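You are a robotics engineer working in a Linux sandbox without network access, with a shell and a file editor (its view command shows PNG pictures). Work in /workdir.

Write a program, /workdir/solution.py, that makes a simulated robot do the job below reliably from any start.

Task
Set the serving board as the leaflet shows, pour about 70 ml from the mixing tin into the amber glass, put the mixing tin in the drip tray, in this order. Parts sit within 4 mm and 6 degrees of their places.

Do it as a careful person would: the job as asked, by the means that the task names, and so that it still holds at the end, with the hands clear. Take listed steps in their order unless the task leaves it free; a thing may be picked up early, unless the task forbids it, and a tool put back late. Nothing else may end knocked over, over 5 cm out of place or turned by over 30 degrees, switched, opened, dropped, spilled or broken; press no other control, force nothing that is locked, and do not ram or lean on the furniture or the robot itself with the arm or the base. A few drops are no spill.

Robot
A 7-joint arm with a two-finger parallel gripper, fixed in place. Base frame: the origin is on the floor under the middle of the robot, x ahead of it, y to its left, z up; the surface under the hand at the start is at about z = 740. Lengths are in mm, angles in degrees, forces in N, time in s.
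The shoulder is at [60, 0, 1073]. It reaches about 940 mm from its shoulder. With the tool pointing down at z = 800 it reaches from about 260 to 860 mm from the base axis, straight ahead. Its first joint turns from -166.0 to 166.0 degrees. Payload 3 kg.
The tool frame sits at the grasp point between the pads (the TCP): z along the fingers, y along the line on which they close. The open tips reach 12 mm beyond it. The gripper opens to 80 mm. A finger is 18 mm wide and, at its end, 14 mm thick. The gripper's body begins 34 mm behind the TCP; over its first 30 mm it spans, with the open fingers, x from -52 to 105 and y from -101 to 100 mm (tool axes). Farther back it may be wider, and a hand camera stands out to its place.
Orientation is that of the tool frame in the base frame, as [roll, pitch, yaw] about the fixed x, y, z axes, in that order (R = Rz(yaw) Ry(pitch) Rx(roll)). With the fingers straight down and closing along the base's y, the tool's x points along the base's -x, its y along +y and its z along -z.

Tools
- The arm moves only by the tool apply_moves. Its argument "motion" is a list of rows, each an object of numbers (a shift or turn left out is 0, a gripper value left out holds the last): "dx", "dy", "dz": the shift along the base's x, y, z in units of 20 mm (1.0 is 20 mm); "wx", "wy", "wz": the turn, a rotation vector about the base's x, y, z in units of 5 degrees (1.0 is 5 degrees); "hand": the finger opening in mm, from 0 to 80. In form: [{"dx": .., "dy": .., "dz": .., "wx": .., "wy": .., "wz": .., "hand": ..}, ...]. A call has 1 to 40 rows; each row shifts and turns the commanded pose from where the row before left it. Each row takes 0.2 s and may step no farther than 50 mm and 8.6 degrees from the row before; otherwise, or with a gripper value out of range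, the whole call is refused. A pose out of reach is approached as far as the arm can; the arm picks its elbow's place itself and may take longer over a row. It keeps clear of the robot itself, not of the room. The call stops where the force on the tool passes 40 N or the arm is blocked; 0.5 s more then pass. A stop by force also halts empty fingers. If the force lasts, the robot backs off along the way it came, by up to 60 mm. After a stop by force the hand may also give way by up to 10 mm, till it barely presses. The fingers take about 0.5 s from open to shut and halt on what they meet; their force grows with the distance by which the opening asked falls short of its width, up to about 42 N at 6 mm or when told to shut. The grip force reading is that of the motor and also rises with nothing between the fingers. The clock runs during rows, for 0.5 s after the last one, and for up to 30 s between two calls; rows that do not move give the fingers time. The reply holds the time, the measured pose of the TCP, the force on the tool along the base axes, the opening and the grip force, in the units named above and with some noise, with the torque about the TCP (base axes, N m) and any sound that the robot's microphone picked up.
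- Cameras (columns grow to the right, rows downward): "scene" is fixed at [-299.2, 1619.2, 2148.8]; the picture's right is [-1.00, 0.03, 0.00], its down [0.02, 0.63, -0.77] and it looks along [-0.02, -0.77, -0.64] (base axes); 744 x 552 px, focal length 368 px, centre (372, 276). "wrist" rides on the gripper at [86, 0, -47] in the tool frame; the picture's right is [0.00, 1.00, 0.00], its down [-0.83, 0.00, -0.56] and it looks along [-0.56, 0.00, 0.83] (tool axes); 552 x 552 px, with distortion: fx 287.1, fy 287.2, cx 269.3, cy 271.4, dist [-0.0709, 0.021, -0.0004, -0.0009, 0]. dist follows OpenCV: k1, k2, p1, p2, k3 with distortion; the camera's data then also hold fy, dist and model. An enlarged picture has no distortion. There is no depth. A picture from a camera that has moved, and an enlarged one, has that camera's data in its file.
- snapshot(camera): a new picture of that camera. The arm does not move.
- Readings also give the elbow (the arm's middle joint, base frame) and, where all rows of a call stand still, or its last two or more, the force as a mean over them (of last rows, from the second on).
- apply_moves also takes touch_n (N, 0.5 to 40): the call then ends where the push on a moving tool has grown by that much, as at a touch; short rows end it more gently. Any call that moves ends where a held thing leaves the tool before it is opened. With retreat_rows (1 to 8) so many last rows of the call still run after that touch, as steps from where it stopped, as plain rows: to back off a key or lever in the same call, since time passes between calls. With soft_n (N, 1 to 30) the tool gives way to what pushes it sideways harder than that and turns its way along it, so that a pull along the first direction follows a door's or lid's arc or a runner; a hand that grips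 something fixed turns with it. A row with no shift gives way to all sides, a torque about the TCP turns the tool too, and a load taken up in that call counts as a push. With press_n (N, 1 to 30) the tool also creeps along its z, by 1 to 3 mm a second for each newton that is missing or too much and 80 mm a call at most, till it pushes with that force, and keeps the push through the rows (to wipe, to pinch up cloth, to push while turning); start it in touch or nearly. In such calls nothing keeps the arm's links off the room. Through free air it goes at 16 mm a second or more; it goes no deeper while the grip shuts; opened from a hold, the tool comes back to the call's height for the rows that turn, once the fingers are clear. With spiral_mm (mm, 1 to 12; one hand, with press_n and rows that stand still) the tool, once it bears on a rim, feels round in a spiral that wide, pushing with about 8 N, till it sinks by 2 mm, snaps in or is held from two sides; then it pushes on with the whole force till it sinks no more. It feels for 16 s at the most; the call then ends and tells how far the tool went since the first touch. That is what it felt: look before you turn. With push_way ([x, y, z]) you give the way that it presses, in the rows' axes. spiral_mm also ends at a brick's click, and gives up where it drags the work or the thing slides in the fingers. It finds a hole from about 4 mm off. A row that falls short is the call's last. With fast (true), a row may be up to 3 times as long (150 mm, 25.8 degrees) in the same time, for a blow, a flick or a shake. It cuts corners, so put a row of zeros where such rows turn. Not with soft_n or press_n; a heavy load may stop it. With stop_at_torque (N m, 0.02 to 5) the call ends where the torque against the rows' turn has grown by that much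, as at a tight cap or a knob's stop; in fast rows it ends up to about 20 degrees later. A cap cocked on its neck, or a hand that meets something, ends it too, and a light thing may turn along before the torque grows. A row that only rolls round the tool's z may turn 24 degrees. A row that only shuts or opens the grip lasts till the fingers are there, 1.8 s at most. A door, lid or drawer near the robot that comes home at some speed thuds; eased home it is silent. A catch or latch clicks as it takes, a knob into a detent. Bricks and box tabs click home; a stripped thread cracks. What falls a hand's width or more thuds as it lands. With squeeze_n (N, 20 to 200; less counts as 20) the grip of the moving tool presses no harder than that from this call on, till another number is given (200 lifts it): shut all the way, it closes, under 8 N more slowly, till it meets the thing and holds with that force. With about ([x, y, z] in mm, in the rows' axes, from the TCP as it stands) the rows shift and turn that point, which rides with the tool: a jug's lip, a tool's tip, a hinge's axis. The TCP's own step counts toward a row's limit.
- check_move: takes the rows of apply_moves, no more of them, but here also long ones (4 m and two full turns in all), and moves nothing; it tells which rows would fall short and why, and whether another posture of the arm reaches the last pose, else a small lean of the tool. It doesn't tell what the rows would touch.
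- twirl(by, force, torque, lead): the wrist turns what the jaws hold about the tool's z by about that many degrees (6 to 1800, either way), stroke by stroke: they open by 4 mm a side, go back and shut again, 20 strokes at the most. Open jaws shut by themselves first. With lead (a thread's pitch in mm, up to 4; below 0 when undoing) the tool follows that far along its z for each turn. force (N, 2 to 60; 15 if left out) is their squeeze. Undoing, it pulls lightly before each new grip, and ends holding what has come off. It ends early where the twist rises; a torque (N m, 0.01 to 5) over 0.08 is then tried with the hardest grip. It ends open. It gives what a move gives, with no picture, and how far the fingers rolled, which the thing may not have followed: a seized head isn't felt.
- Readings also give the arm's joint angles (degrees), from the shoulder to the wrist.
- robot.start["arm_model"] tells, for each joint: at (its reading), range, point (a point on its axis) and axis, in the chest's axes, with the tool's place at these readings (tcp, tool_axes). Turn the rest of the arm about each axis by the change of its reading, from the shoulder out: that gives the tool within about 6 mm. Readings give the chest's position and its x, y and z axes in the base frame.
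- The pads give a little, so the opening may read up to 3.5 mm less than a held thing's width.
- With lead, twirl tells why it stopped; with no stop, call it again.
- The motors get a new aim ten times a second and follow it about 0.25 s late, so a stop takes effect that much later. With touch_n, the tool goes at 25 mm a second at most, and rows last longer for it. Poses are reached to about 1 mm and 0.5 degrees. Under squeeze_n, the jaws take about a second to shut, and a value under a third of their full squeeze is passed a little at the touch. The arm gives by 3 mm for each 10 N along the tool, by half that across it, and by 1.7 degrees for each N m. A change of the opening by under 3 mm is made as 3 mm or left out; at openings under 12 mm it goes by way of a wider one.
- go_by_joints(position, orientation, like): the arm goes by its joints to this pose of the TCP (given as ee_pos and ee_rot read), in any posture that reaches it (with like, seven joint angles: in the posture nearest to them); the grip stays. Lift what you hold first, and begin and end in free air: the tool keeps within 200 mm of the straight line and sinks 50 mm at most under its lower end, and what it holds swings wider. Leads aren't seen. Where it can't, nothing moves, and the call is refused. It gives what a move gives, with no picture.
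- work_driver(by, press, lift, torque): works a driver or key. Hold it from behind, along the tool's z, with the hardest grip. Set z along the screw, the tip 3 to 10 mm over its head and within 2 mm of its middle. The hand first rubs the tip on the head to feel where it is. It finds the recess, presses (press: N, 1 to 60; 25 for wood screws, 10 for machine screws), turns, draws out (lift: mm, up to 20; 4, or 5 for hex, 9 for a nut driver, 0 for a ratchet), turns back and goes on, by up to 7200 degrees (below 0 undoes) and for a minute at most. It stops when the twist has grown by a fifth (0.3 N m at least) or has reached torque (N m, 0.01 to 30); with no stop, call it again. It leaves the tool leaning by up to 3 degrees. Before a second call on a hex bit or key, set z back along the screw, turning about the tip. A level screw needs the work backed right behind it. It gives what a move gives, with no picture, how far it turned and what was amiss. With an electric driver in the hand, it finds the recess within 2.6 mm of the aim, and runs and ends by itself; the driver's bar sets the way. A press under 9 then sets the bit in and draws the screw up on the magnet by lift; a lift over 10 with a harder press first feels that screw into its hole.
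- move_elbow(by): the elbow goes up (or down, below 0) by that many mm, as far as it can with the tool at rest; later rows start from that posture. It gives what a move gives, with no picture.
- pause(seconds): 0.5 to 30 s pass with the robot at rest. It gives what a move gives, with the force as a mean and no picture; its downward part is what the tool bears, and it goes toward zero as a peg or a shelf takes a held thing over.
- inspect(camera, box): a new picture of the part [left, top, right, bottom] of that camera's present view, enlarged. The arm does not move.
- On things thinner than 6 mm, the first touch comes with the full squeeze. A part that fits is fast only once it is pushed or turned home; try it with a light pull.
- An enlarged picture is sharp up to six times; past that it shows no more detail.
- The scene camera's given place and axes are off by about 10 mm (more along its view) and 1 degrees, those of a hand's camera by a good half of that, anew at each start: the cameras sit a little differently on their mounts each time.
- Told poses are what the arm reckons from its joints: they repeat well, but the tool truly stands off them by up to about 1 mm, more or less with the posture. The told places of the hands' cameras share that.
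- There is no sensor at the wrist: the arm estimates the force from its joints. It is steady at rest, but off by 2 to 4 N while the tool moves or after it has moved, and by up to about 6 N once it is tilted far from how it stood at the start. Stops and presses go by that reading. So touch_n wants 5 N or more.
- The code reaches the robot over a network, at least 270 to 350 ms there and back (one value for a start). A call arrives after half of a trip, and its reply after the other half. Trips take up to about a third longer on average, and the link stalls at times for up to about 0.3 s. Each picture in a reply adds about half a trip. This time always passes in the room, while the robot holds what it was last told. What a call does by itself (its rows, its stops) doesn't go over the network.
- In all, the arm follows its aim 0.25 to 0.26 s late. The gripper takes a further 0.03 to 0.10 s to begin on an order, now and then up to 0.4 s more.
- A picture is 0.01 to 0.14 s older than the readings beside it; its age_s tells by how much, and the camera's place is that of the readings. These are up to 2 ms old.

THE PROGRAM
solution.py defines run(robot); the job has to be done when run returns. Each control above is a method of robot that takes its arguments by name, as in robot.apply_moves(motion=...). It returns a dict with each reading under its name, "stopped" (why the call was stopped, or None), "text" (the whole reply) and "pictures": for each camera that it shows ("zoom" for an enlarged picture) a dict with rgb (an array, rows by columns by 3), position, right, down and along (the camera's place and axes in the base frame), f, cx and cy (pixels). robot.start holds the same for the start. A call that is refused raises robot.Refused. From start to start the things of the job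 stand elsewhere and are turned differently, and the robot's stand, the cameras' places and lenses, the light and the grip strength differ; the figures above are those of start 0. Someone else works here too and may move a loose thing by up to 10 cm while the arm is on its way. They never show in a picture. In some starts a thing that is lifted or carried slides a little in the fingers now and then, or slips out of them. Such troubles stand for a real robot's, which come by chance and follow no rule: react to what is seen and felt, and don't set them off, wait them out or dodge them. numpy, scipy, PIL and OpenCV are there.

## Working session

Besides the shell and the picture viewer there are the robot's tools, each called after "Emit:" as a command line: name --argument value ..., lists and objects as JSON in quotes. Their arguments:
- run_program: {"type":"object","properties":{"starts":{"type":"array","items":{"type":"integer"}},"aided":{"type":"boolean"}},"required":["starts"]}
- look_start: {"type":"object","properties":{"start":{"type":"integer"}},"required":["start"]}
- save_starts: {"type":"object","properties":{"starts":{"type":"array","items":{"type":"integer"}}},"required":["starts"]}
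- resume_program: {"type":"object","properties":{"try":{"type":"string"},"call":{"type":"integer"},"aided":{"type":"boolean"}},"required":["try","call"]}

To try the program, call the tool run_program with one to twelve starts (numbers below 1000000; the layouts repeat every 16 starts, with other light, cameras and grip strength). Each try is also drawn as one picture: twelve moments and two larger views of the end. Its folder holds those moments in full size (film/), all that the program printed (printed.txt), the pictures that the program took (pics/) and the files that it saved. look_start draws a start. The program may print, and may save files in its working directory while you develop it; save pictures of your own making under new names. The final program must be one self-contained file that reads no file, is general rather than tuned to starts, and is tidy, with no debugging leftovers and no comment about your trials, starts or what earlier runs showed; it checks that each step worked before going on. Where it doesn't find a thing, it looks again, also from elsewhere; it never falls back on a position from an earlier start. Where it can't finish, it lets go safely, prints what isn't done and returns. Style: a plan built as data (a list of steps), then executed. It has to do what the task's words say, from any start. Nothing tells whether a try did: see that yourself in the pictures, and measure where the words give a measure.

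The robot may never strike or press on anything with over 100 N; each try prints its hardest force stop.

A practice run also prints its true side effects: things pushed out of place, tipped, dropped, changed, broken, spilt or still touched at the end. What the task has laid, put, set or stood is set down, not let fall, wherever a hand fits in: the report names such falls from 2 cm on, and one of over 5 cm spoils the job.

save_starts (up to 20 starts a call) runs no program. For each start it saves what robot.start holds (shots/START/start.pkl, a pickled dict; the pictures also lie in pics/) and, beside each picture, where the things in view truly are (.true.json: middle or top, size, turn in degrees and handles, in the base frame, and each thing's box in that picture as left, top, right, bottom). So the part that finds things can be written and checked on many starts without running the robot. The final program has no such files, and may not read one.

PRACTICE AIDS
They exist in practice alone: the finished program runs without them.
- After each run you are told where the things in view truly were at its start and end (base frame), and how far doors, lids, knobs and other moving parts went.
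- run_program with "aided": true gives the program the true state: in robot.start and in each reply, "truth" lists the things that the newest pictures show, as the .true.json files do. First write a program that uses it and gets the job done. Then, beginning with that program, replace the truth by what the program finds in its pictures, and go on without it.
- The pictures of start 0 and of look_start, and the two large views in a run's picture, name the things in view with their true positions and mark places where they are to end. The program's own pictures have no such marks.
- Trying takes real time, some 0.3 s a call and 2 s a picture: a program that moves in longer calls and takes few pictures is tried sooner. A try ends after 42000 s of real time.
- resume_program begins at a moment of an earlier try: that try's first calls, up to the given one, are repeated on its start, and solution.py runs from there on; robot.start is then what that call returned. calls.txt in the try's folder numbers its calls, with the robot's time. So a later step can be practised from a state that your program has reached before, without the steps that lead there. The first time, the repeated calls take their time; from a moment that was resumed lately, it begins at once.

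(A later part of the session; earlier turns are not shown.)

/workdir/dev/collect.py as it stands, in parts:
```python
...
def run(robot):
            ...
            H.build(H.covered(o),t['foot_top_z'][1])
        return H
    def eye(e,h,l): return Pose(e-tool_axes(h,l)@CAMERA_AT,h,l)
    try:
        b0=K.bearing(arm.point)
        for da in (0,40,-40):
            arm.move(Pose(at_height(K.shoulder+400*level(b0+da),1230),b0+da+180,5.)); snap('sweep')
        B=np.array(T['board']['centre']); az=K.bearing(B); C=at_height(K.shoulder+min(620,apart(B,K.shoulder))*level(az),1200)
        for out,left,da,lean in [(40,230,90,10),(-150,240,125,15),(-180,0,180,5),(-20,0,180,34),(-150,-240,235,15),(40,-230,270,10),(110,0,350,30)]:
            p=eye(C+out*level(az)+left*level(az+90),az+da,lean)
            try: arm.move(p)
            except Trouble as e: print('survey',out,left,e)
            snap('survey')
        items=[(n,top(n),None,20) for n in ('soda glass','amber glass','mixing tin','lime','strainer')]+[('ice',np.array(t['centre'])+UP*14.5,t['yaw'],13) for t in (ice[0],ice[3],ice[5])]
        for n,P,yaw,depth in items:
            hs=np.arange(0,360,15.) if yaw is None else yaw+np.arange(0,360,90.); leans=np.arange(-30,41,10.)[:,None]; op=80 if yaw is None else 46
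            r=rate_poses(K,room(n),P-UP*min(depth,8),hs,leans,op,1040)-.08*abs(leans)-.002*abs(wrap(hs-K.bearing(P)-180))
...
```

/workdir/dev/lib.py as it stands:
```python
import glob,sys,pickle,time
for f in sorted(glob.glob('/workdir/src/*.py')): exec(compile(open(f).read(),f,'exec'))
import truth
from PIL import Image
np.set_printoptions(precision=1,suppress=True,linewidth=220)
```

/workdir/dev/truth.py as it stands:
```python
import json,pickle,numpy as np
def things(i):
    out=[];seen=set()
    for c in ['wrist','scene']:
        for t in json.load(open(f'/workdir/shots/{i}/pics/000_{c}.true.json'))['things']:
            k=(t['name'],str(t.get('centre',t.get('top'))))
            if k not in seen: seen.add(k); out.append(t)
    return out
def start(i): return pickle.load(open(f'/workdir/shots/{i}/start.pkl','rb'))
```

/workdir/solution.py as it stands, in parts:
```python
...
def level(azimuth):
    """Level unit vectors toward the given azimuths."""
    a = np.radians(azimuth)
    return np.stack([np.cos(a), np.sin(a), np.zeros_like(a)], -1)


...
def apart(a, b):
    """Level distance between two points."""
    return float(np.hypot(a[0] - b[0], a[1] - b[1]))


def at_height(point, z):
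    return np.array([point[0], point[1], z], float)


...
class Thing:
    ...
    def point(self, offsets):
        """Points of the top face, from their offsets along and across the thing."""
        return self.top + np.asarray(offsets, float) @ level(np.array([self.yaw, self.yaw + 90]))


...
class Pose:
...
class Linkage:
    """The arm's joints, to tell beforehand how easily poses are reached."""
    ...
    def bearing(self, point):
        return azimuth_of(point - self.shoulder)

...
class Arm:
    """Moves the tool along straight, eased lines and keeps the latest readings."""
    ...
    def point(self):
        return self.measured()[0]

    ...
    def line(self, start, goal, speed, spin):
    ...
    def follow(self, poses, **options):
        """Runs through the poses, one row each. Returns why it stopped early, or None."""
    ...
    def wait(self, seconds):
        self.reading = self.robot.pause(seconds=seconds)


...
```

View /workdir/dev/v.png

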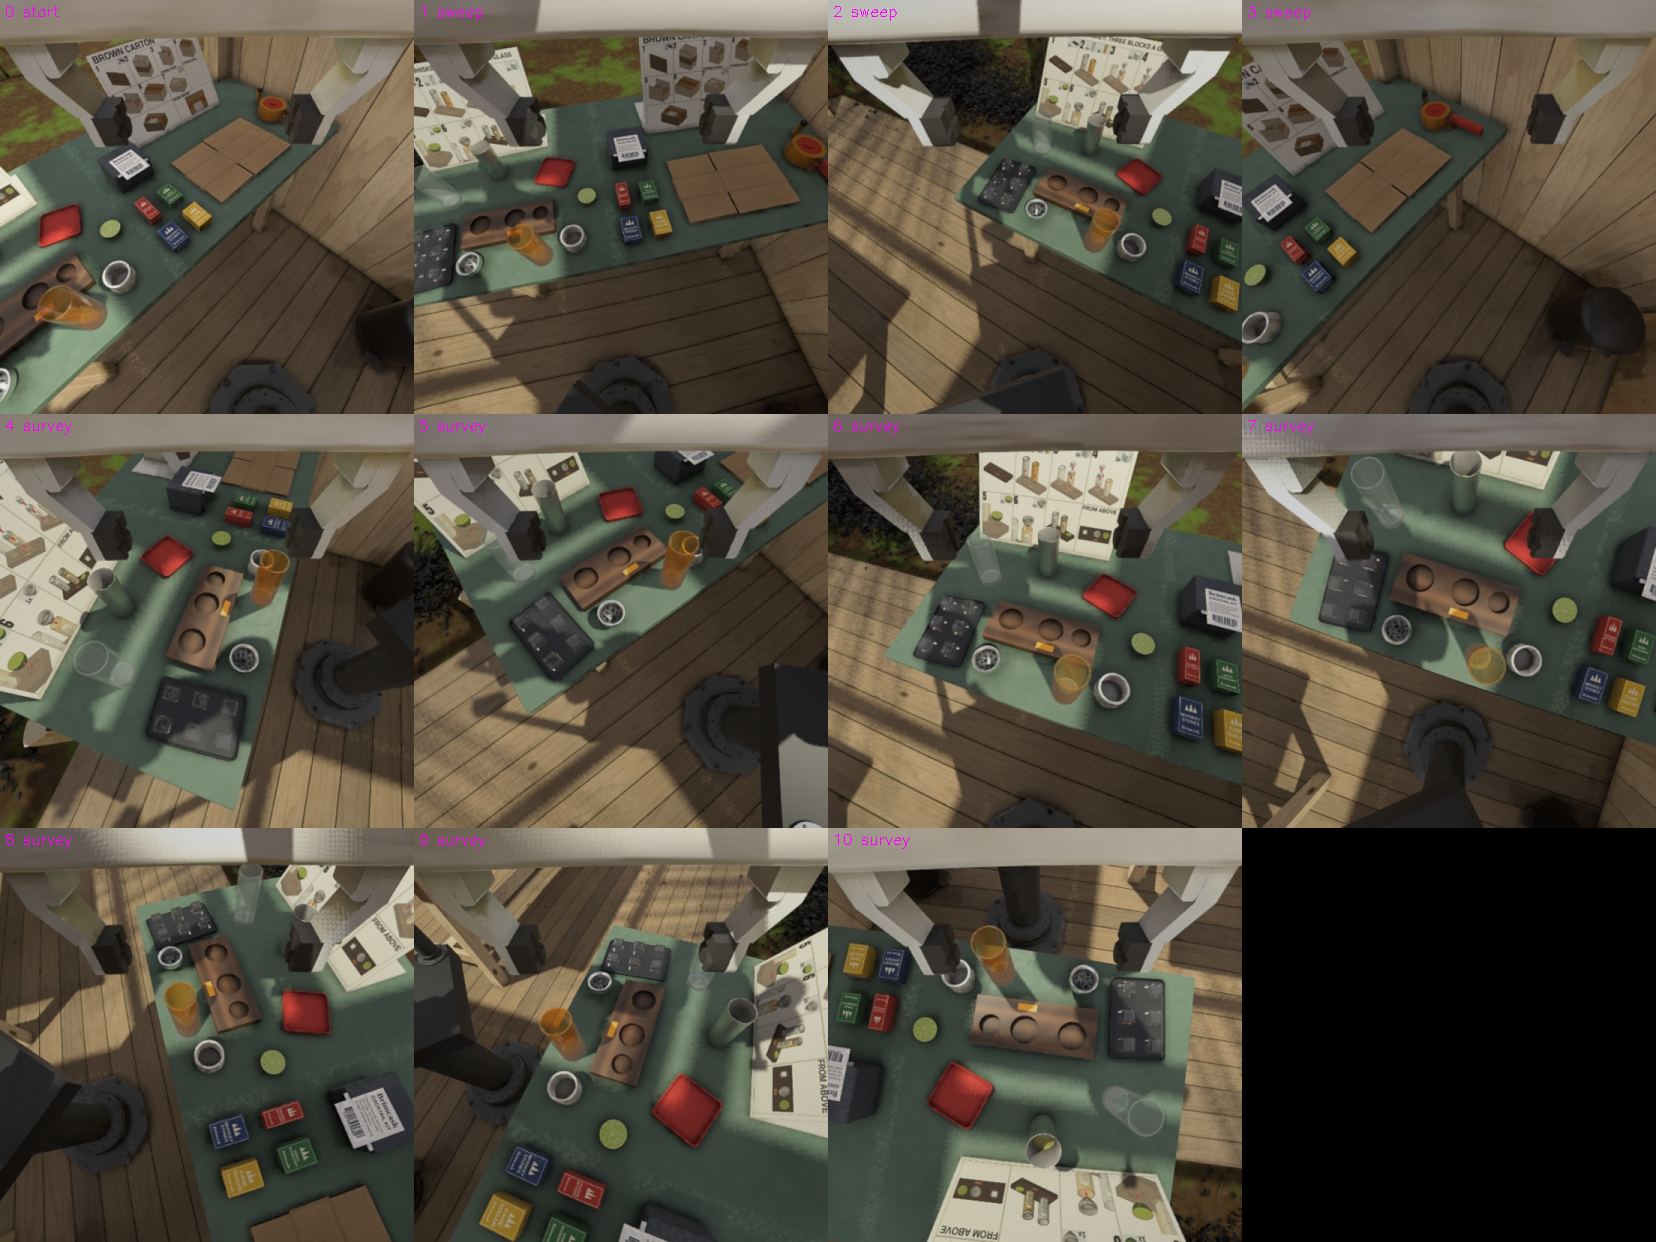

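```bash
cd /workdir; sed -i 's/(-20,0,180,34)/(-20,0,180,20)/' dev/collect.py; cat src/*.py dev/collect.py > solution.py
```

```text
(no output)
```

Emit:
run_program --starts '[17,20,21,22,24,25,26,27,28,29,30,31]' --aided true

```text
start 17: the program crashed; ended at 9 s after 3 calls; force stops 0; side effects: none; picture: runs/010_start17/film.png
truly, at the start (base frame, mm): serving board middle [294.0, 494.0, 752.0], turned -44.0 degrees; amber glass middle [437.0, 513.0, 810.0], turned 166.0 degrees; soda glass middle [277.0, 720.0, 810.0], turned -124.0 degrees; ice block middle [21.0, 585.0, 758.0], turned -47.0 degrees; ice block middle [62.0, 541.0, 758.0], turned -47.0 degrees; ice block middle [65.0, 626.0, 758.0], turned -47.0 degrees; ice block middle [106.0, 582.0, 758.0], turned -47.0 degrees; ice block middle [109.0, 667.0, 758.0], turned -47.0 degrees; ice block middle [150.0, 623.0, 758.0], turned -47.0 degrees; cone strainer middle [409.0, 332.0, 762.0], turned 112.0 degrees; garnish lime middle [238.0, 346.0, 752.0], turned -57.0 degrees; mixing tin middle [161.0, 459.0, 803.0], turned -100.0 degrees; serve drips top [538.0, 378.0, 744.0], turned -46.0 degrees
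truly, at the end (base frame, mm): serving board middle [294.0, 494.0, 752.0], turned -44.0 degrees; amber glass middle [437.0, 513.0, 810.0], turned 166.0 degrees; soda glass middle [277.0, 720.0, 810.0], turned -124.0 degrees; ice block middle [21.0, 585.0, 758.0], turned -47.0 degrees; ice block middle [62.0, 541.0, 758.0], turned -47.0 degrees; ice block middle [65.0, 626.0, 758.0], turned -47.0 degrees; ice block middle [106.0, 582.0, 758.0], turned -47.0 degrees; ice block middle [109.0, 667.0, 758.0], turned -47.0 degrees; ice block middle [150.0, 623.0, 758.0], turned -47.0 degrees; cone strainer middle [409.0, 332.0, 762.0], turned 112.0 degrees; garnish lime middle [238.0, 346.0, 752.0], turned -57.0 degrees; mixing tin middle [161.0, 459.0, 803.0], turned -100.0 degrees; serve drips top [538.0, 378.0, 744.0], turned -46.0 degrees
Traceback (most recent call last):
  File "solution.py", line 389, in run
    arm.move(Pose(at_height(K.shoulder+400*level(b0+da),1230),b0+da+180,5.)); snap('sweep')
    ~~~~~~~~^^^^^^^^^^^^^^^^^^^^^^^^^^^^^^^^^^^^^^^^^^^^^^^^^^^^^^^^^^^^^^^^
  File "solution.py", line 235, in move
    raise Trouble(f"a move ended early ({stopped})")
<run_path>.Trouble: a move ended early (the arm fell short)

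start 20: the program crashed; ended at 9 s after 3 calls; force stops 0; side effects: none; picture: runs/010_start20/film.png
truly, at the start (base frame, mm): serving board middle [297.0, 540.0, 752.0], turned -45.0 degrees; amber glass middle [463.0, 549.0, 810.0], turned -3.0 degrees; soda glass middle [394.0, 636.0, 810.0], turned -95.0 degrees; ice block middle [77.0, 663.0, 758.0], turned -44.0 degrees; ice block middle [121.0, 621.0, 758.0], turned -44.0 degrees; ice block middle [119.0, 706.0, 758.0], turned -44.0 degrees; ice block middle [162.0, 665.0, 758.0], turned -44.0 degrees; ice block middle [160.0, 749.0, 758.0], turned -44.0 degrees; ice block middle [204.0, 708.0, 758.0], turned -44.0 degrees; cone strainer middle [521.0, 468.0, 762.0], turned 103.0 degrees; garnish lime middle [274.0, 368.0, 752.0], turned -37.0 degrees; mixing tin middle [216.0, 442.0, 803.0], turned 130.0 degrees; serve drips top [586.0, 433.0, 744.0], turned 144.0 degrees
truly, at the end (base frame, mm): serving board middle [297.0, 540.0, 752.0], turned -45.0 degrees; amber glass middle [463.0, 549.0, 810.0], turned -3.0 degrees; soda glass middle [394.0, 636.0, 810.0], turned -95.0 degrees; ice block middle [77.0, 663.0, 758.0], turned -44.0 degrees; ice block middle [121.0, 621.0, 758.0], turned -44.0 degrees; ice block middle [119.0, 706.0, 758.0], turned -44.0 degrees; ice block middle [162.0, 665.0, 758.0], turned -44.0 degrees; ice block middle [160.0, 749.0, 758.0], turned -44.0 degrees; ice block middle [204.0, 708.0, 758.0], turned -44.0 degrees; cone strainer middle [521.0, 468.0, 762.0], turned 103.0 degrees; garnish lime middle [274.0, 368.0, 752.0], turned -37.0 degrees; mixing tin middle [216.0, 442.0, 803.0], turned 130.0 degrees
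Traceback (most recent call last):
  File "solution.py", line 389, in run
    arm.move(Pose(at_height(K.shoulder+400*level(b0+da),1230),b0+da+180,5.)); snap('sweep')
    ~~~~~~~~^^^^^^^^^^^^^^^^^^^^^^^^^^^^^^^^^^^^^^^^^^^^^^^^^^^^^^^^^^^^^^^^
  File "solution.py", line 235, in move
    raise Trouble(f"a move ended early ({stopped})")
<run_path>.Trouble: a move ended early (the arm fell short)

start 21: the program crashed; ended at 9 s after 3 calls; force stops 0; side effects: none; picture: runs/010_start21/film.png
truly, at the start (base frame, mm): serving board middle [263.0, 641.0, 752.0], turned -42.0 degrees; amber glass middle [361.0, 737.0, 810.0], turned 19.0 degrees; soda glass middle [181.0, 568.0, 810.0], turned 33.0 degrees; ice block middle [21.0, 766.0, 758.0], turned -51.0 degrees; ice block middle [59.0, 719.0, 758.0], turned -51.0 degrees; ice block middle [68.0, 803.0, 758.0], turned -51.0 degrees; ice block middle [106.0, 757.0, 758.0], turned -51.0 degrees; ice block middle [115.0, 841.0, 758.0], turned -51.0 degrees; ice block middle [152.0, 794.0, 758.0], turned -51.0 degrees; cone strainer middle [449.0, 425.0, 762.0], turned -78.0 degrees; garnish lime middle [257.0, 479.0, 752.0], turned -52.0 degrees; mixing tin middle [440.0, 550.0, 803.0], turned 73.0 degrees; serve drips top [519.0, 648.0, 744.0], turned -45.0 degrees
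truly, at the end (base frame, mm): serving board middle [263.0, 641.0, 752.0], turned -42.0 degrees; amber glass middle [361.0, 737.0, 810.0], turned 19.0 degrees; soda glass middle [181.0, 568.0, 810.0], turned 33.0 degrees; ice block middle [21.0, 766.0, 758.0], turned -51.0 degrees; ice block middle [59.0, 719.0, 758.0], turned -51.0 degrees; ice block middle [68.0, 803.0, 758.0], turned -51.0 degrees; ice block middle [106.0, 757.0, 758.0], turned -51.0 degrees; ice block middle [115.0, 841.0, 758.0], turned -51.0 degrees; ice block middle [152.0, 794.0, 758.0], turned -51.0 degrees; cone strainer middle [449.0, 425.0, 762.0], turned -78.0 degrees; garnish lime middle [257.0, 479.0, 752.0], turned -52.0 degrees; mixing tin middle [440.0, 550.0, 803.0], turned 73.0 degrees; serve drips top [519.0, 648.0, 744.0], turned -45.0 degrees
Traceback (most recent call last):
  File "solution.py", line 389, in run
    arm.move(Pose(at_height(K.shoulder+400*level(b0+da),1230),b0+da+180,5.)); snap('sweep')
    ~~~~~~~~^^^^^^^^^^^^^^^^^^^^^^^^^^^^^^^^^^^^^^^^^^^^^^^^^^^^^^^^^^^^^^^^
  File "solution.py", line 235, in move
    raise Trouble(f"a move ended early ({stopped})")
<run_path>.Trouble: a move ended early (the arm fell short)

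start 22: the program ran to its end; ended at 104 s after 57 calls; force stops 0; side effects: none; picture: runs/010_start22/film.png
truly, at the start (base frame, mm): serving board middle [319.0, 462.0, 752.0], turned -49.0 degrees; amber glass middle [380.0, 735.0, 810.0], turned -129.0 degrees; soda glass middle [471.0, 554.0, 810.0], turned -179.0 degrees; ice block middle [84.0, 575.0, 758.0], turned -33.0 degrees; ice block middle [134.0, 542.0, 758.0], turned -33.0 degrees; ice block middle [117.0, 625.0, 758.0], turned -33.0 degrees; ice block middle [167.0, 593.0, 758.0], turned -33.0 degrees; ice block middle [150.0, 676.0, 758.0], turned -33.0 degrees; ice block middle [200.0, 643.0, 758.0], turned -33.0 degrees; cone strainer middle [434.0, 191.0, 762.0], turned -172.0 degrees; garnish lime middle [184.0, 441.0, 752.0], turned -148.0 degrees; mixing tin middle [532.0, 299.0, 803.0], turned 130.0 degrees; serve drips top [565.0, 433.0, 744.0], turned -29.0 degrees; strainer rest middle [417.0, 276.0, 760.0], turned -45.0 degrees
truly, at the end (base frame, mm): serving board middle [319.0, 462.0, 752.0], turned -49.0 degrees; amber glass middle [380.0, 735.0, 810.0], turned -129.0 degrees; ice block middle [84.0, 575.0, 758.0], turned -33.0 degrees; ice block middle [134.0, 542.0, 758.0], turned -33.0 degrees; ice block middle [117.0, 625.0, 758.0], turned -33.0 degrees; ice block middle [167.0, 593.0, 758.0], turned -33.0 degrees; ice block middle [150.0, 676.0, 758.0], turned -33.0 degrees; ice block middle [200.0, 643.0, 758.0], turned -33.0 degrees; cone strainer middle [434.0, 191.0, 762.0], turned -172.0 degrees; garnish lime middle [184.0, 441.0, 752.0], turned -148.0 degrees; mixing tin middle [532.0, 299.0, 803.0], turned 130.0 degrees; serve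 drips top [565.0, 433.0, 744.0], turned -29.0 degrees; ice tray middle [142.0, 609.0, 744.0], turned -33.0 degrees; leaflet middle [561.0, 788.0, 873.0], turned -51.0 degrees; drip tray middle [565.0, 433.0, 746.0], turned -29.0 degrees; strainer rest middle [417.0, 276.0, 760.0], turned -45.0 degrees
soda glass 20.0 0.0 -173
amber glass -6.0 40.0 -81
amber glass a move ended early (the arm fell short)
mixing tin 19.0 10.0 178
lime 14.0 0.0 -179
strainer 13.0 -20.0 -102
ice 1.0 0.0 149
ice 1.0 0.0 157
ice 1.0 0.0 159

start 24: the program ran to its end; ended at 106 s after 61 calls; force stops 0; side effects: none; picture: runs/010_start24/film.png
truly, at the start (base frame, mm): serving board middle [255.0, 449.0, 752.0], turned -136.0 degrees; amber glass middle [535.0, 513.0, 810.0], turned -137.0 degrees; soda glass middle [312.0, 745.0, 810.0], turned -158.0 degrees; ice block middle [57.0, 527.0, 758.0], turned -53.0 degrees; ice block middle [93.0, 479.0, 758.0], turned -53.0 degrees; ice block middle [105.0, 563.0, 758.0], turned -53.0 degrees; ice block middle [141.0, 515.0, 758.0], turned -53.0 degrees; ice block middle [154.0, 599.0, 758.0], turned -53.0 degrees; ice block middle [189.0, 550.0, 758.0], turned -53.0 degrees; cone strainer middle [376.0, 611.0, 762.0], turned 33.0 degrees; garnish lime middle [386.0, 388.0, 752.0], turned -152.0 degrees; mixing tin middle [455.0, 317.0, 803.0], turned 93.0 degrees; serve drips top [599.0, 403.0, 744.0], turned -43.0 degrees
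truly, at the end (base frame, mm): serving board middle [255.0, 449.0, 752.0], turned -136.0 degrees; amber glass middle [535.0, 513.0, 810.0], turned -137.0 degrees; soda glass middle [312.0, 745.0, 810.0], turned -158.0 degrees; ice block middle [57.0, 527.0, 758.0], turned -53.0 degrees; ice block middle [93.0, 479.0, 758.0], turned -53.0 degrees; ice block middle [105.0, 563.0, 758.0], turned -53.0 degrees; ice block middle [141.0, 515.0, 758.0], turned -53.0 degrees; ice block middle [154.0, 599.0, 758.0], turned -53.0 degrees; ice block middle [189.0, 550.0, 758.0], turned -53.0 degrees; cone strainer middle [357.0, 691.0, 758.0], turned -33.0 degrees; garnish lime middle [386.0, 388.0, 752.0], turned -152.0 degrees; mixing tin middle [455.0, 317.0, 803.0], turned 93.0 degrees; ice tray middle [123.0, 539.0, 744.0], turned -53.0 degrees; strainer rest middle [382.0, 241.0, 760.0], turned -45.0 degrees; leaflet middle [549.0, 728.0, 873.0], turned -46.0 degrees; drip tray middle [599.0, 403.0, 746.0], turned -43.0 degrees
soda glass 18.0 -20.0 -146
amber glass 20.0 0.0 178
mixing tin 19.0 10.0 -174
lime 14.0 0.0 85
strainer 18.0 0.0 -168
ice 1.0 0.0 -143
ice 1.0 0.0 136
ice 1.0 0.0 140

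start 25: the program ran to its end; ended at 106 s after 61 calls; force stops 0; side effects: none; picture: runs/010_start25/film.png
truly, at the start (base frame, mm): serving board middle [559.0, 199.0, 752.0], turned -41.0 degrees; amber glass middle [767.0, 269.0, 810.0], turned 32.0 degrees; soda glass middle [528.0, 561.0, 810.0], turned -27.0 degrees; ice block middle [277.0, 296.0, 758.0], turned -41.0 degrees; ice block middle [322.0, 256.0, 758.0], turned -41.0 degrees; ice block middle [317.0, 341.0, 758.0], turned -41.0 degrees; ice block middle [362.0, 301.0, 758.0], turned -41.0 degrees; ice block middle [356.0, 386.0, 758.0], turned -41.0 degrees; ice block middle [401.0, 346.0, 758.0], turned -41.0 degrees; cone strainer middle [681.0, 60.0, 762.0], turned -52.0 degrees; garnish lime middle [526.0, 77.0, 752.0], turned -146.0 degrees; mixing tin middle [621.0, 372.0, 803.0], turned -110.0 degrees; serve drips top [859.0, 149.0, 744.0], turned -26.0 degrees
truly, at the end (base frame, mm): serving board middle [559.0, 199.0, 752.0], turned -41.0 degrees; soda glass middle [528.0, 561.0, 810.0], turned -27.0 degrees; ice block middle [277.0, 296.0, 758.0], turned -41.0 degrees; ice block middle [322.0, 256.0, 758.0], turned -41.0 degrees; ice block middle [317.0, 341.0, 758.0], turned -41.0 degrees; ice block middle [362.0, 301.0, 758.0], turned -41.0 degrees; ice block middle [356.0, 386.0, 758.0], turned -41.0 degrees; ice block middle [401.0, 346.0, 758.0], turned -41.0 degrees; cone strainer middle [681.0, 60.0, 762.0], turned -52.0 degrees; garnish lime middle [526.0, 77.0, 752.0], turned -146.0 degrees; mixing tin middle [621.0, 372.0, 803.0], turned -110.0 degrees; serve drips top [859.0, 149.0, 744.0], turned -26.0 degrees; ice tray middle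 [339.0, 321.0, 744.0], turned -41.0 degrees; leaflet middle [802.0, 499.0, 873.0], turned -45.0 degrees; strainer rest middle [629.0, -7.0, 760.0], turned -45.0 degrees
soda glass 19.0 0.0 175
amber glass 19.0 -10.0 174
mixing tin 20.0 0.0 161
lime 14.0 0.0 -174
strainer 10.0 0.0 99
ice 1.0 0.0 175
ice 1.0 0.0 -176
ice 1.0 0.0 -176

start 26: the program crashed; ended at 9 s after 3 calls; force stops 0; side effects: none; picture: runs/010_start26/film.png
truly, at the start (base frame, mm): serving board middle [397.0, 463.0, 752.0], turned 54.0 degrees; amber glass middle [217.0, 357.0, 810.0], turned 171.0 degrees; soda glass middle [312.0, 750.0, 810.0], turned -113.0 degrees; ice block middle [103.0, 523.0, 758.0], turned -44.0 degrees; ice block middle [146.0, 481.0, 758.0], turned -44.0 degrees; ice block middle [145.0, 566.0, 758.0], turned -44.0 degrees; ice block middle [188.0, 525.0, 758.0], turned -44.0 degrees; ice block middle [186.0, 610.0, 758.0], turned -44.0 degrees; ice block middle [229.0, 568.0, 758.0], turned -44.0 degrees; cone strainer middle [592.0, 338.0, 766.0], turned -72.0 degrees; garnish lime middle [544.0, 213.0, 752.0], turned -96.0 degrees; mixing tin middle [458.0, 314.0, 803.0], turned -51.0 degrees; serve drips top [599.0, 355.0, 744.0], turned -18.0 degrees
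truly, at the end (base frame, mm): serving board middle [397.0, 463.0, 752.0], turned 54.0 degrees; amber glass middle [217.0, 357.0, 810.0], turned 171.0 degrees; soda glass middle [312.0, 750.0, 810.0], turned -113.0 degrees; ice block middle [103.0, 523.0, 758.0], turned -44.0 degrees; ice block middle [146.0, 481.0, 758.0], turned -44.0 degrees; ice block middle [145.0, 566.0, 758.0], turned -44.0 degrees; ice block middle [188.0, 525.0, 758.0], turned -44.0 degrees; ice block middle [186.0, 610.0, 758.0], turned -44.0 degrees; ice block middle [229.0, 568.0, 758.0], turned -44.0 degrees; cone strainer middle [592.0, 338.0, 766.0], turned -72.0 degrees; mixing tin middle [458.0, 314.0, 803.0], turned -51.0 degrees; serve drips top [599.0, 355.0, 744.0], turned -18.0 degrees
Traceback (most recent call last):
  File "solution.py", line 389, in run
    arm.move(Pose(at_height(K.shoulder+400*level(b0+da),1230),b0+da+180,5.)); snap('sweep')
    ~~~~~~~~^^^^^^^^^^^^^^^^^^^^^^^^^^^^^^^^^^^^^^^^^^^^^^^^^^^^^^^^^^^^^^^^
  File "solution.py", line 235, in move
    raise Trouble(f"a move ended early ({stopped})")
<run_path>.Trouble: a move ended early (the arm fell short)

start 27: the program crashed; ended at 9 s after 3 calls; force stops 0; side effects: none; picture: runs/010_start27/film.png
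truly, at the start (base frame, mm): serving board middle [286.0, 408.0, 752.0], turned -41.0 degrees; amber glass middle [394.0, 525.0, 810.0], turned 160.0 degrees; soda glass middle [294.0, 565.0, 810.0], turned 120.0 degrees; ice block middle [50.0, 560.0, 758.0], turned -40.0 degrees; ice block middle [96.0, 521.0, 758.0], turned -40.0 degrees; ice block middle [89.0, 606.0, 758.0], turned -40.0 degrees; ice block middle [134.0, 567.0, 758.0], turned -40.0 degrees; ice block middle [128.0, 651.0, 758.0], turned -40.0 degrees; ice block middle [173.0, 612.0, 758.0], turned -40.0 degrees; cone strainer middle [231.0, 276.0, 762.0], turned -9.0 degrees; garnish lime middle [127.0, 386.0, 752.0], turned -90.0 degrees; mixing tin middle [432.0, 273.0, 803.0], turned -82.0 degrees; serve drips top [551.0, 325.0, 744.0], turned -42.0 degrees; ice tray middle [112.0, 586.0, 744.0], turned -40.0 degrees
truly, at the end (base frame, mm): serving board middle [286.0, 408.0, 752.0], turned -41.0 degrees; amber glass middle [394.0, 525.0, 810.0], turned 160.0 degrees; soda glass middle [294.0, 565.0, 810.0], turned 120.0 degrees; ice block middle [50.0, 560.0, 758.0], turned -40.0 degrees; ice block middle [96.0, 521.0, 758.0], turned -40.0 degrees; ice block middle [89.0, 606.0, 758.0], turned -40.0 degrees; ice block middle [134.0, 567.0, 758.0], turned -40.0 degrees; ice block middle [128.0, 651.0, 758.0], turned -40.0 degrees; ice block middle [173.0, 612.0, 758.0], turned -40.0 degrees; cone strainer middle [231.0, 276.0, 762.0], turned -9.0 degrees; garnish lime middle [127.0, 386.0, 752.0], turned -90.0 degrees; mixing tin middle [432.0, 273.0, 803.0], turned -82.0 degrees; serve drips top [551.0, 325.0, 744.0], turned -42.0 degrees
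Traceback (most recent call last):
  File "solution.py", line 389, in run
    arm.move(Pose(at_height(K.shoulder+400*level(b0+da),1230),b0+da+180,5.)); snap('sweep')
    ~~~~~~~~^^^^^^^^^^^^^^^^^^^^^^^^^^^^^^^^^^^^^^^^^^^^^^^^^^^^^^^^^^^^^^^^
  File "solution.py", line 235, in move
    raise Trouble(f"a move ended early ({stopped})")
<run_path>.Trouble: a move ended early (the arm fell short)

start 28: the program ran to its end; ended at 110 s after 61 calls; force stops 0; side effects: none; picture: runs/010_start28/film.png
truly, at the start (base frame, mm): serving board middle [300.0, 522.0, 752.0], turned -43.0 degrees; amber glass middle [473.0, 564.0, 810.0], turned -113.0 degrees; soda glass middle [277.0, 809.0, 810.0], turned 177.0 degrees; ice block middle [57.0, 635.0, 758.0], turned -46.0 degrees; ice block middle [99.0, 592.0, 758.0], turned -46.0 degrees; ice block middle [100.0, 677.0, 758.0], turned -46.0 degrees; ice block middle [142.0, 634.0, 758.0], turned -46.0 degrees; ice block middle [143.0, 719.0, 758.0], turned -46.0 degrees; ice block middle [185.0, 676.0, 758.0], turned -46.0 degrees; cone strainer middle [186.0, 463.0, 762.0], turned 44.0 degrees; garnish lime middle [268.0, 330.0, 752.0], turned 169.0 degrees; mixing tin middle [432.0, 673.0, 803.0], turned -175.0 degrees; serve drips top [547.0, 439.0, 744.0], turned -156.0 degrees
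truly, at the end (base frame, mm): serving board middle [300.0, 522.0, 752.0], turned -43.0 degrees; amber glass middle [473.0, 564.0, 810.0], turned -113.0 degrees; soda glass middle [277.0, 809.0, 810.0], turned 177.0 degrees; ice block middle [57.0, 635.0, 758.0], turned -46.0 degrees; ice block middle [99.0, 592.0, 758.0], turned -46.0 degrees; ice block middle [100.0, 677.0, 758.0], turned -46.0 degrees; ice block middle [142.0, 634.0, 758.0], turned -46.0 degrees; ice block middle [143.0, 719.0, 758.0], turned -46.0 degrees; ice block middle [185.0, 676.0, 758.0], turned -46.0 degrees; cone strainer middle [186.0, 463.0, 762.0], turned 44.0 degrees; garnish lime middle [268.0, 330.0, 752.0], turned 169.0 degrees; mixing tin middle [432.0, 673.0, 803.0], turned -175.0 degrees; serve drips top [547.0, 439.0, 744.0], turned -156.0 degrees; ice tray middle [121.0, 655.0, 744.0], turned -46.0 degrees; leaflet middle [582.0, 791.0, 873.0], turned -42.0 degrees; drip tray middle [547.0, 439.0, 746.0], turned -156.0 degrees
soda glass 14.0 -30.0 -180
amber glass 20.0 0.0 -159
mixing tin 15.0 -10.0 -166
lime 14.0 10.0 152
strainer 18.0 10.0 165
ice 1.0 0.0 -136
ice 1.0 0.0 141
ice 1.0 0.0 144

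start 29: the program ran to its end; ended at 103 s after 57 calls; force stops 0; side effects: none; picture: runs/010_start29/film.png
truly, at the start (base frame, mm): serving board middle [334.0, 556.0, 752.0], turned -40.0 degrees; amber glass middle [454.0, 641.0, 810.0], turned -117.0 degrees; soda glass middle [330.0, 804.0, 810.0], turned 54.0 degrees; ice block middle [56.0, 640.0, 758.0], turned -43.0 degrees; ice block middle [100.0, 599.0, 758.0], turned -43.0 degrees; ice block middle [96.0, 684.0, 758.0], turned -43.0 degrees; ice block middle [140.0, 643.0, 758.0], turned -43.0 degrees; ice block middle [137.0, 728.0, 758.0], turned -43.0 degrees; ice block middle [181.0, 687.0, 758.0], turned -43.0 degrees; cone strainer middle [460.0, 276.0, 762.0], turned 34.0 degrees; garnish lime middle [227.0, 493.0, 752.0], turned -39.0 degrees; mixing tin middle [475.0, 399.0, 803.0], turned -5.0 degrees; serve drips top [592.0, 469.0, 744.0], turned 155.0 degrees
truly, at the end (base frame, mm): serving board middle [334.0, 556.0, 752.0], turned -40.0 degrees; amber glass middle [454.0, 641.0, 810.0], turned -117.0 degrees; soda glass middle [330.0, 804.0, 810.0], turned 54.0 degrees; ice block middle [56.0, 640.0, 758.0], turned -43.0 degrees; ice block middle [100.0, 599.0, 758.0], turned -43.0 degrees; ice block middle [96.0, 684.0, 758.0], turned -43.0 degrees; ice block middle [140.0, 643.0, 758.0], turned -43.0 degrees; ice block middle [137.0, 728.0, 758.0], turned -43.0 degrees; ice block middle [181.0, 687.0, 758.0], turned -43.0 degrees; cone strainer middle [460.0, 276.0, 762.0], turned 34.0 degrees; garnish lime middle [227.0, 493.0, 752.0], turned -39.0 degrees; mixing tin middle [475.0, 399.0, 803.0], turned -5.0 degrees; ice tray middle [118.0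, 663.0, 744.0], turned -43.0 degrees; leaflet middle [565.0, 799.0, 873.0], turned -49.0 degrees; strainer rest middle [382.0, 311.0, 760.0], turned -45.0 degrees
soda glass 9.0 40.0 -11
amber glass 19.0 -10.0 -178
amber glass a move ended early (the arm fell short)
mixing tin 19.0 0.0 -179
lime 16.0 0.0 169
strainer 15.0 10.0 100
ice 1.0 0.0 137
ice 1.0 0.0 144
ice 1.0 0.0 147

start 30: the program ran to its end; ended at 104 s after 61 calls; force stops 0; side effects: none; picture: runs/010_start30/film.png
truly, at the start (base frame, mm): serving board middle [351.0, 520.0, 752.0], turned -44.0 degrees; amber glass middle [479.0, 552.0, 810.0], turned -10.0 degrees; soda glass middle [435.0, 628.0, 810.0], turned 136.0 degrees; ice block middle [80.0, 618.0, 758.0], turned -48.0 degrees; ice block middle [121.0, 573.0, 758.0], turned -48.0 degrees; ice block middle [124.0, 658.0, 758.0], turned -48.0 degrees; ice block middle [165.0, 614.0, 758.0], turned -48.0 degrees; ice block middle [169.0, 699.0, 758.0], turned -48.0 degrees; ice block middle [209.0, 654.0, 758.0], turned -48.0 degrees; cone strainer middle [385.0, 294.0, 758.0], turned -61.0 degrees; garnish lime middle [205.0, 468.0, 752.0], turned -77.0 degrees; mixing tin middle [465.0, 348.0, 803.0], turned -61.0 degrees; serve drips top [612.0, 472.0, 744.0], turned -124.0 degrees; strainer rest middle [340.0, 337.0, 760.0], turned -45.0 degrees
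truly, at the end (base frame, mm): serving board middle [351.0, 520.0, 752.0], turned -44.0 degrees; amber glass middle [479.0, 552.0, 810.0], turned -10.0 degrees; soda glass middle [435.0, 628.0, 810.0], turned 136.0 degrees; ice block middle [80.0, 618.0, 758.0], turned -48.0 degrees; ice block middle [121.0, 573.0, 758.0], turned -48.0 degrees; ice block middle [124.0, 658.0, 758.0], turned -48.0 degrees; ice block middle [165.0, 614.0, 758.0], turned -48.0 degrees; ice block middle [169.0, 699.0, 758.0], turned -48.0 degrees; ice block middle [209.0, 654.0, 758.0], turned -48.0 degrees; cone strainer middle [385.0, 294.0, 758.0], turned -61.0 degrees; garnish lime middle [205.0, 468.0, 752.0], turned -77.0 degrees; mixing tin middle [465.0, 348.0, 803.0], turned -61.0 degrees; serve drips top [612.0, 472.0, 744.0], turned -124.0 degrees; ice tray middle [145.0, 636.0, 744.0], turned -48.0 degrees; strainer rest middle [340.0, 337.0, 760.0], turned -45.0 degrees; leaflet middle [539.0, 846.0, 873.0], turned -45.0 degrees
soda glass 18.0 0.0 -119
amber glass 18.0 -20.0 -113
mixing tin 19.0 10.0 -176
lime 16.0 10.0 167
strainer 8.0 20.0 -57
ice 1.0 0.0 -136
ice 1.0 0.0 142
ice 1.0 0.0 145

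start 31: the program crashed; ended at 2 s after 1 calls; force stops 0; side effects: none; picture: runs/010_start31/film.png
truly, at the start (base frame, mm): serving board middle [365.0, 553.0, 752.0], turned 137.0 degrees; amber glass middle [463.0, 631.0, 810.0], turned 16.0 degrees; soda glass middle [165.0, 576.0, 810.0], turned -64.0 degrees; ice block middle [34.0, 703.0, 758.0], turned -43.0 degrees; ice block middle [78.0, 662.0, 758.0], turned -43.0 degrees; ice block middle [74.0, 747.0, 758.0], turned -43.0 degrees; ice block middle [118.0, 706.0, 758.0], turned -43.0 degrees; ice block middle [115.0, 791.0, 758.0], turned -43.0 degrees; ice block middle [159.0, 750.0, 758.0], turned -43.0 degrees; cone strainer middle [519.0, 446.0, 762.0], turned -143.0 degrees; garnish lime middle [232.0, 521.0, 752.0], turned -28.0 degrees; mixing tin middle [405.0, 751.0, 803.0], turned 167.0 degrees; serve drips top [580.0, 557.0, 744.0], turned 62.0 degrees
truly, at the end (base frame, mm): serving board middle [365.0, 553.0, 752.0], turned 137.0 degrees; amber glass middle [463.0, 631.0, 810.0], turned 16.0 degrees; soda glass middle [165.0, 576.0, 810.0], turned -64.0 degrees; ice block middle [34.0, 703.0, 758.0], turned -43.0 degrees; ice block middle [78.0, 662.0, 758.0], turned -43.0 degrees; ice block middle [74.0, 747.0, 758.0], turned -43.0 degrees; ice block middle [118.0, 706.0, 758.0], turned -43.0 degrees; ice block middle [115.0, 791.0, 758.0], turned -43.0 degrees; ice block middle [159.0, 750.0, 758.0], turned -43.0 degrees; cone strainer middle [519.0, 446.0, 762.0], turned -143.0 degrees; garnish lime middle [232.0, 521.0, 752.0], turned -28.0 degrees; mixing tin middle [405.0, 751.0, 803.0], turned 167.0 degrees; serve drips top [580.0, 557.0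, 744.0], turned 62.0 degrees
Traceback (most recent call last):
  File "solution.py", line 389, in run
    arm.move(Pose(at_height(K.shoulder+400*level(b0+da),1230),b0+da+180,5.)); snap('sweep')
    ~~~~~~~~^^^^^^^^^^^^^^^^^^^^^^^^^^^^^^^^^^^^^^^^^^^^^^^^^^^^^^^^^^^^^^^^
  File "solution.py", line 235, in move
    raise Trouble(f"a move ended early ({stopped})")
<run_path>.Trouble: a move ended early (stopped in row 8: the arm was blocked (arm near the robot's body); the commanded pose is now the measured one)
```

```bash
cd /workdir; cat > dev/t1.py <<'E'
def run(robot):
    arm=Arm(robot); K=arm.linkage; b0=K.bearing(arm.point); print(b0,arm.point,robot.start['joint angles'],robot.start['elbow'])
    for da in (0,40,-40):
        g=Pose(at_height(K.shoulder+400*level(b0+da),1230),b0+da+180,5.)
        path=arm.line(arm.pose,g,230,40)
        st=arm.follow(path); r=arm.reading
        print(da,len(path),st,g.point.round(),r['ee_pos'],r['ee_rot'],r['joint angles'],r['elbow'])
        if st: print(r['text']); arm.wait(1); r=arm.reading; print(r['ee_pos'],r['joint angles'])
E
cat src/*.py dev/t1.py > solution.py; python - <<'E'
import sys; sys.path.insert(0,'dev')
from lib import *
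for i in range(16):
    s=truth.start(i); K=Linkage(s); print(i,s['ee_pos'],round(K.bearing(np.array(s['ee_pos']))),round(apart(s['ee_pos'],K.shoulder)),s['joint angles'],s['elbow'],K.shoulder)
E
```

```text
0 [510.2, -20.7, 1235.7] -3 451 [-1.2, -19.5, -1.1, 115.1, -0.4, 84.4, -2.3] [32.1, -0.8, 1397.9] [  60.     0.1 1073. ]
1 [20.1, 412.0, 1198.8] 96 414 [67.2, -29.0, 22.5, 126.3, 10.8, 81.0, 85.4] [-2.9, -66.9, 1386.1] [  60.1    0.1 1072.8]
2 [413.9, 252.7, 1227.3] 36 435 [30.8, -22.4, 3.8, 119.0, 1.5, 83.4, 34.2] [19.0, -18.2, 1397.0] [  60.    -0.1 1072.9]
3 [359.6, 203.0, 1186.5] 34 362 [29.4, -36.0, 3.8, 135.7, 1.9, 80.2, 31.9] [-47.1, -53.9, 1377.1] [  60.1    0.  1073. ]
4 [9.4, 376.9, 1160.6] 98 380 [64.9, -36.8, 26.1, 136.4, 15.6, 77.9, 82.9] [-28.0, -101.9, 1369.8] [  60.     0.1 1073.1]
5 [-39.9, 386.5, 1224.2] 105 399 [74.0, -31.8, 23.0, 124.4, 11.9, 85.5, 92.8] [1.0, -88.9, 1382.0] [  60.1    0.  1073. ]
6 [245.4, 414.5, 1229.5] 66 454 [63.5, -19.1, 1.9, 115.6, 0.6, 83.4, 65.3] [45.9, -20.9, 1399.0] [  60.     0.  1073.1]
7 [327.3, 233.9, 1230.9] 41 355 [34.1, -36.5, 5.1, 129.4, 2.9, 87.0, 38.0] [-44.8, -61.9, 1376.0] [  59.8    0.  1072.9]
8 [-33.4, 378.1, 1207.2] 104 389 [73.7, -34.0, 22.8, 128.5, 12.6, 83.5, 91.5] [-3.0, -99.9, 1378.0] [  60.1    0.1 1073. ]
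9 [290.5, 240.9, 1171.7] 46 333 [57.8, -41.9, -8.7, 141.3, -5.8, 80.4, 52.3] [-10.1, -134.1, 1363.1] [  59.9    0.  1073.1]
10 [112.3, 409.4, 1225.9] 83 413 [74.8, -26.4, 6.2, 122.5, 2.8, 83.9, 79.9] [34.1, -61.9, 1391.9] [  60.1   -0.1 1073. ]
11 [350.3, 378.9, 1175.7] 53 477 [50.8, -15.2, 1.5, 119.8, 0.4, 75.3, 52.1] [55.9, -1.0, 1399.8] [  60.    0. 1073.]
12 [68.8, 445.4, 1152.8] 89 445 [66.5, -21.9, 19.5, 128.1, 7.5, 72.8, 82.4] [15.9, -31.0, 1395.1] [  60.     0.  1072.9]
13 [-13.6, 405.7, 1177.3] 100 412 [69.8, -29.6, 24.7, 129.4, 12.2, 78.5, 88.9] [-4.0, -73.9, 1384.8] [  60.1    0.  1073.2]
14 [279.1, 279.0, 1257.5] 52 355 [44.4, -35.7, 5.1, 124.9, 3.0, 90.8, 48.4] [-28.9, -76.9, 1377.9] [  60.    -0.1 1073. ]
15 [421.8, 205.3, 1203.5] 30 416 [26.5, -26.1, 2.5, 125.6, 1.1, 80.4, 28.5] [-0.0, -25.9, 1392.9] [  60.1   -0.1 1073.1]
```

Emit:
run_program --starts '[17,31]' --aided true

```text
start 17: the program ran to its end; ended at 13 s after 4 calls; force stops 0; side effects: none; picture: runs/011_start17/film.png
truly, at the start (base frame, mm): serving board middle [294.0, 494.0, 752.0], turned -44.0 degrees; amber glass middle [437.0, 513.0, 810.0], turned 166.0 degrees; soda glass middle [277.0, 720.0, 810.0], turned -124.0 degrees; ice block middle [21.0, 585.0, 758.0], turned -47.0 degrees; ice block middle [62.0, 541.0, 758.0], turned -47.0 degrees; ice block middle [65.0, 626.0, 758.0], turned -47.0 degrees; ice block middle [106.0, 582.0, 758.0], turned -47.0 degrees; ice block middle [109.0, 667.0, 758.0], turned -47.0 degrees; ice block middle [150.0, 623.0, 758.0], turned -47.0 degrees; cone strainer middle [409.0, 332.0, 762.0], turned 112.0 degrees; garnish lime middle [238.0, 346.0, 752.0], turned -57.0 degrees; mixing tin middle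 [161.0, 459.0, 803.0], turned -100.0 degrees; serve drips top [538.0, 378.0, 744.0], turned -46.0 degrees
truly, at the end (base frame, mm): serving board middle [294.0, 494.0, 752.0], turned -44.0 degrees; amber glass middle [437.0, 513.0, 810.0], turned 166.0 degrees; soda glass middle [277.0, 720.0, 810.0], turned -124.0 degrees; ice block middle [21.0, 585.0, 758.0], turned -47.0 degrees; ice block middle [62.0, 541.0, 758.0], turned -47.0 degrees; ice block middle [65.0, 626.0, 758.0], turned -47.0 degrees; ice block middle [106.0, 582.0, 758.0], turned -47.0 degrees; ice block middle [109.0, 667.0, 758.0], turned -47.0 degrees; ice block middle [150.0, 623.0, 758.0], turned -47.0 degrees; cone strainer middle [409.0, 332.0, 762.0], turned 112.0 degrees; garnish lime middle [238.0, 346.0, 752.0], turned -57.0 degrees; mixing tin middle [161.0, 459.0, 803.0], turned -100.0 degrees; serve drips top [538.0, 378.0, 744.0], turned -46.0 degrees
110.50436816122475 [-113.9  465.4 1249.8] [82.0, -12.3, 25.1, 104.6, 5.2, 86.6, 106.2] [25.9, 9.8, 1398.1]
0 22 None [ -80.  375. 1230.] [-80.0, 374.2, 1229.6] [-179.9, -4.9, -69.7] [96.7, -25.8, 10.8, 120.1, 4.2, 90.2, -4.2] [52.0, -66.1, 1393.1]
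40 10 the arm fell short [-288.  197. 1230.] [-122.9, 337.9, 1229.8] [-179.8, -5.0, -61.4] [161.9, -34.4, -31.6, 121.7, -15.9, 93.5, 16.8] [187.8, 4.0, 1372.9]
t: 8.2
ee_pos: [-122.9, 337.9, 1229.8]
ee_rot: [-179.8, -5.0, -61.4]
contact_force: [-0.5, 1.8, 0.4]
ft_torque: [-0.21, -0.07, -0.08]
opening: 80.0
gripper_force: 0.1
joint angles: [161.9, -34.4, -31.6, 121.7, -15.9, 93.5, 16.8]
elbow: [187.8, 4.0, 1372.9]
out of reach, approached as far as the arm can: row 4 (row 4: the arm would meet the robot's body; short by 38.0 mm and 6.0 degrees)
joints allow a turn about the tool's z of: [0.0, -220.0]
chest position: [0.1, 0.1, 1073.0]
chest axes: [[1.0, 0.0, 0.0], [0.0, 1.0, 0.0], [0.0, 0.0, 1.0]]
[-122.8, 338.1, 1229.8] [161.8, -34.4, -31.6, 121.6, -15.9, 93.5, 16.8]
-40 11 None [ 194.  377. 1230.] [193.9, 376.8, 1230.2] [179.6, -5.1, -109.2] [123.0, -34.7, -38.5, 119.0, -18.7, 94.2, 19.3] [172.0, -79.0, 1369.9]

start 31: the program ran to its end; ended at 15 s after 5 calls; force stops 0; side effects: none; picture: runs/011_start31/film.png
truly, at the start (base frame, mm): serving board middle [365.0, 553.0, 752.0], turned 137.0 degrees; amber glass middle [463.0, 631.0, 810.0], turned 16.0 degrees; soda glass middle [165.0, 576.0, 810.0], turned -64.0 degrees; ice block middle [34.0, 703.0, 758.0], turned -43.0 degrees; ice block middle [78.0, 662.0, 758.0], turned -43.0 degrees; ice block middle [74.0, 747.0, 758.0], turned -43.0 degrees; ice block middle [118.0, 706.0, 758.0], turned -43.0 degrees; ice block middle [115.0, 791.0, 758.0], turned -43.0 degrees; ice block middle [159.0, 750.0, 758.0], turned -43.0 degrees; cone strainer middle [519.0, 446.0, 762.0], turned -143.0 degrees; garnish lime middle [232.0, 521.0, 752.0], turned -28.0 degrees; mixing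 tin middle [405.0, 751.0, 803.0], turned 167.0 degrees; serve drips top [580.0, 557.0, 744.0], turned 62.0 degrees
truly, at the end (base frame, mm): serving board middle [365.0, 553.0, 752.0], turned 137.0 degrees; amber glass middle [463.0, 631.0, 810.0], turned 16.0 degrees; soda glass middle [165.0, 576.0, 810.0], turned -64.0 degrees; ice block middle [34.0, 703.0, 758.0], turned -43.0 degrees; ice block middle [78.0, 662.0, 758.0], turned -43.0 degrees; ice block middle [74.0, 747.0, 758.0], turned -43.0 degrees; ice block middle [118.0, 706.0, 758.0], turned -43.0 degrees; ice block middle [115.0, 791.0, 758.0], turned -43.0 degrees; ice block middle [159.0, 750.0, 758.0], turned -43.0 degrees; cone strainer middle [519.0, 446.0, 762.0], turned -143.0 degrees; garnish lime middle [232.0, 521.0, 752.0], turned -28.0 degrees; mixing tin middle [405.0, 751.0, 803.0], turned 167.0 degrees; serve drips top [580.0, 557.0, 744.0], turned 62.0 degrees
108.88472913458139 [-106.   485.1 1235.1] [45.8, -16.3, 54.7, 103.8, 13.1, 85.9, 98.2] [-17.9, 16.0, 1389.9]
0 22 stopped in row 18: the arm was blocked (arm near the robot's body); the commanded pose is now the measured one [ -70.  379. 1230.] [-76.0, 399.8, 1230.9] [180.0, -4.0, -92.0] [74.7, -25.2, 26.3, 117.1, 11.7, 89.8, 10.0] [7.0, -55.0, 1390.2]
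t: 4.1
ee_pos: [-76.0, 399.8, 1230.9]
ee_rot: [180.0, -4.0, -92.0]
contact_force: [-0.6, 1.0, -1.9]
ft_torque: [-0.05, -0.03, 0.07]
opening: 80.0
gripper_force: 0.0
joint angles: [74.7, -25.2, 26.3, 117.1, 11.7, 89.8, 10.0]
elbow: [7.0, -55.0, 1390.2]
joints allow a turn about the tool's z of: [0.0, -230.0]
the forearm leant on something, up to 8 N
chest position: [-0.2, 0.1, 1073.3]
chest axes: [[1.0, 0.0, 0.0001], [0.0, 1.0, 0.0], [-0.0001, 0.0, 1.0]]
stops so far: 1
stopped in row 18: the arm was blocked (arm near the robot's body); the commanded pose is now the measured one
[-75.8, 399.8, 1230.8] [74.7, -25.2, 26.3, 117.1, 11.6, 89.8, 10.1]
40 12 the arm fell short [-283.  207. 1230.] [-136.2, 343.2, 1230.4] [-179.9, -4.1, -74.1] [158.6, -31.6, -29.3, 120.8, -13.1, 91.2, 27.8] [172.0, -1.0, 1380.0]
t: 9.6
ee_pos: [-136.2, 343.2, 1230.4]
ee_rot: [-179.9, -4.1, -74.1]
contact_force: [1.2, 0.7, -1.7]
ft_torque: [-0.01, 0.12, -0.04]
opening: 80.0
gripper_force: 0.0
joint angles: [158.6, -31.6, -29.3, 120.8, -13.1, 91.2, 27.8]
elbow: [172.0, -1.0, 1380.0]
out of reach, approached as far as the arm can: row 5 (row 5: the arm would meet the robot's body; short by 23.0 mm and 5.0 degrees)
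joints allow a turn about the tool's z of: [0.0, -230.0]
chest position: [-0.1, 0.1, 1073.3]
chest axes: [[1.0, 0.0, 0.0], [0.0, 1.0, 0.0], [0.0, 0.0, 1.0]]
stops so far: 1
[-135.9, 343.5, 1230.3] [158.5, -31.6, -29.4, 120.8, -13.0, 91.2, 27.8]
-40 12 None [ 204.  373. 1230.] [204.6, 373.9, 1230.3] [179.8, -5.1, -111.1] [125.7, -36.5, -40.9, 118.7, -20.9, 95.2, 21.8] [184.0, -81.1, 1364.0]
```

```bash
cd /workdir; python - <<'E'
import sys; sys.path.insert(0,'dev')
from lib import *
ims=[]
for i in (0,1,4,5,8,9):
    p=truth.start(i)['pictures']['scene']; R=np.array([p['right'],p['down'],p['along']]); 
    pr=lambda P:(lambda d:np.array([p['cx'],p['cy']])+p['f']*d[:2]/d[2])(R@(np.array(P)-p['position']))
    u=pr([0,0,1150]).astype(int); im=p['rgb'][max(0,u[1]-120):u[1]+100,u[0]-110:u[0]+110]; im=cv2.resize(im,(500,500),interpolation=cv2.INTER_CUBIC); ims.append(im); print(i,p['position'])
Image.fromarray(np.vstack([np.hstack(ims[:3]),np.hstack(ims[3:])])).save('dev/v.png')
E
```

```text
0 [-299.2 1619.2 2148.8]
1 [-1012.2   856.9  2278.7]
4 [-1764.5  1387.1  1483.6]
5 [-1306.8  1086.4  2064.9]
8 [-1537.6  1425.4  1487.3]
9 [-1192.7   508.4  2135.1]
```

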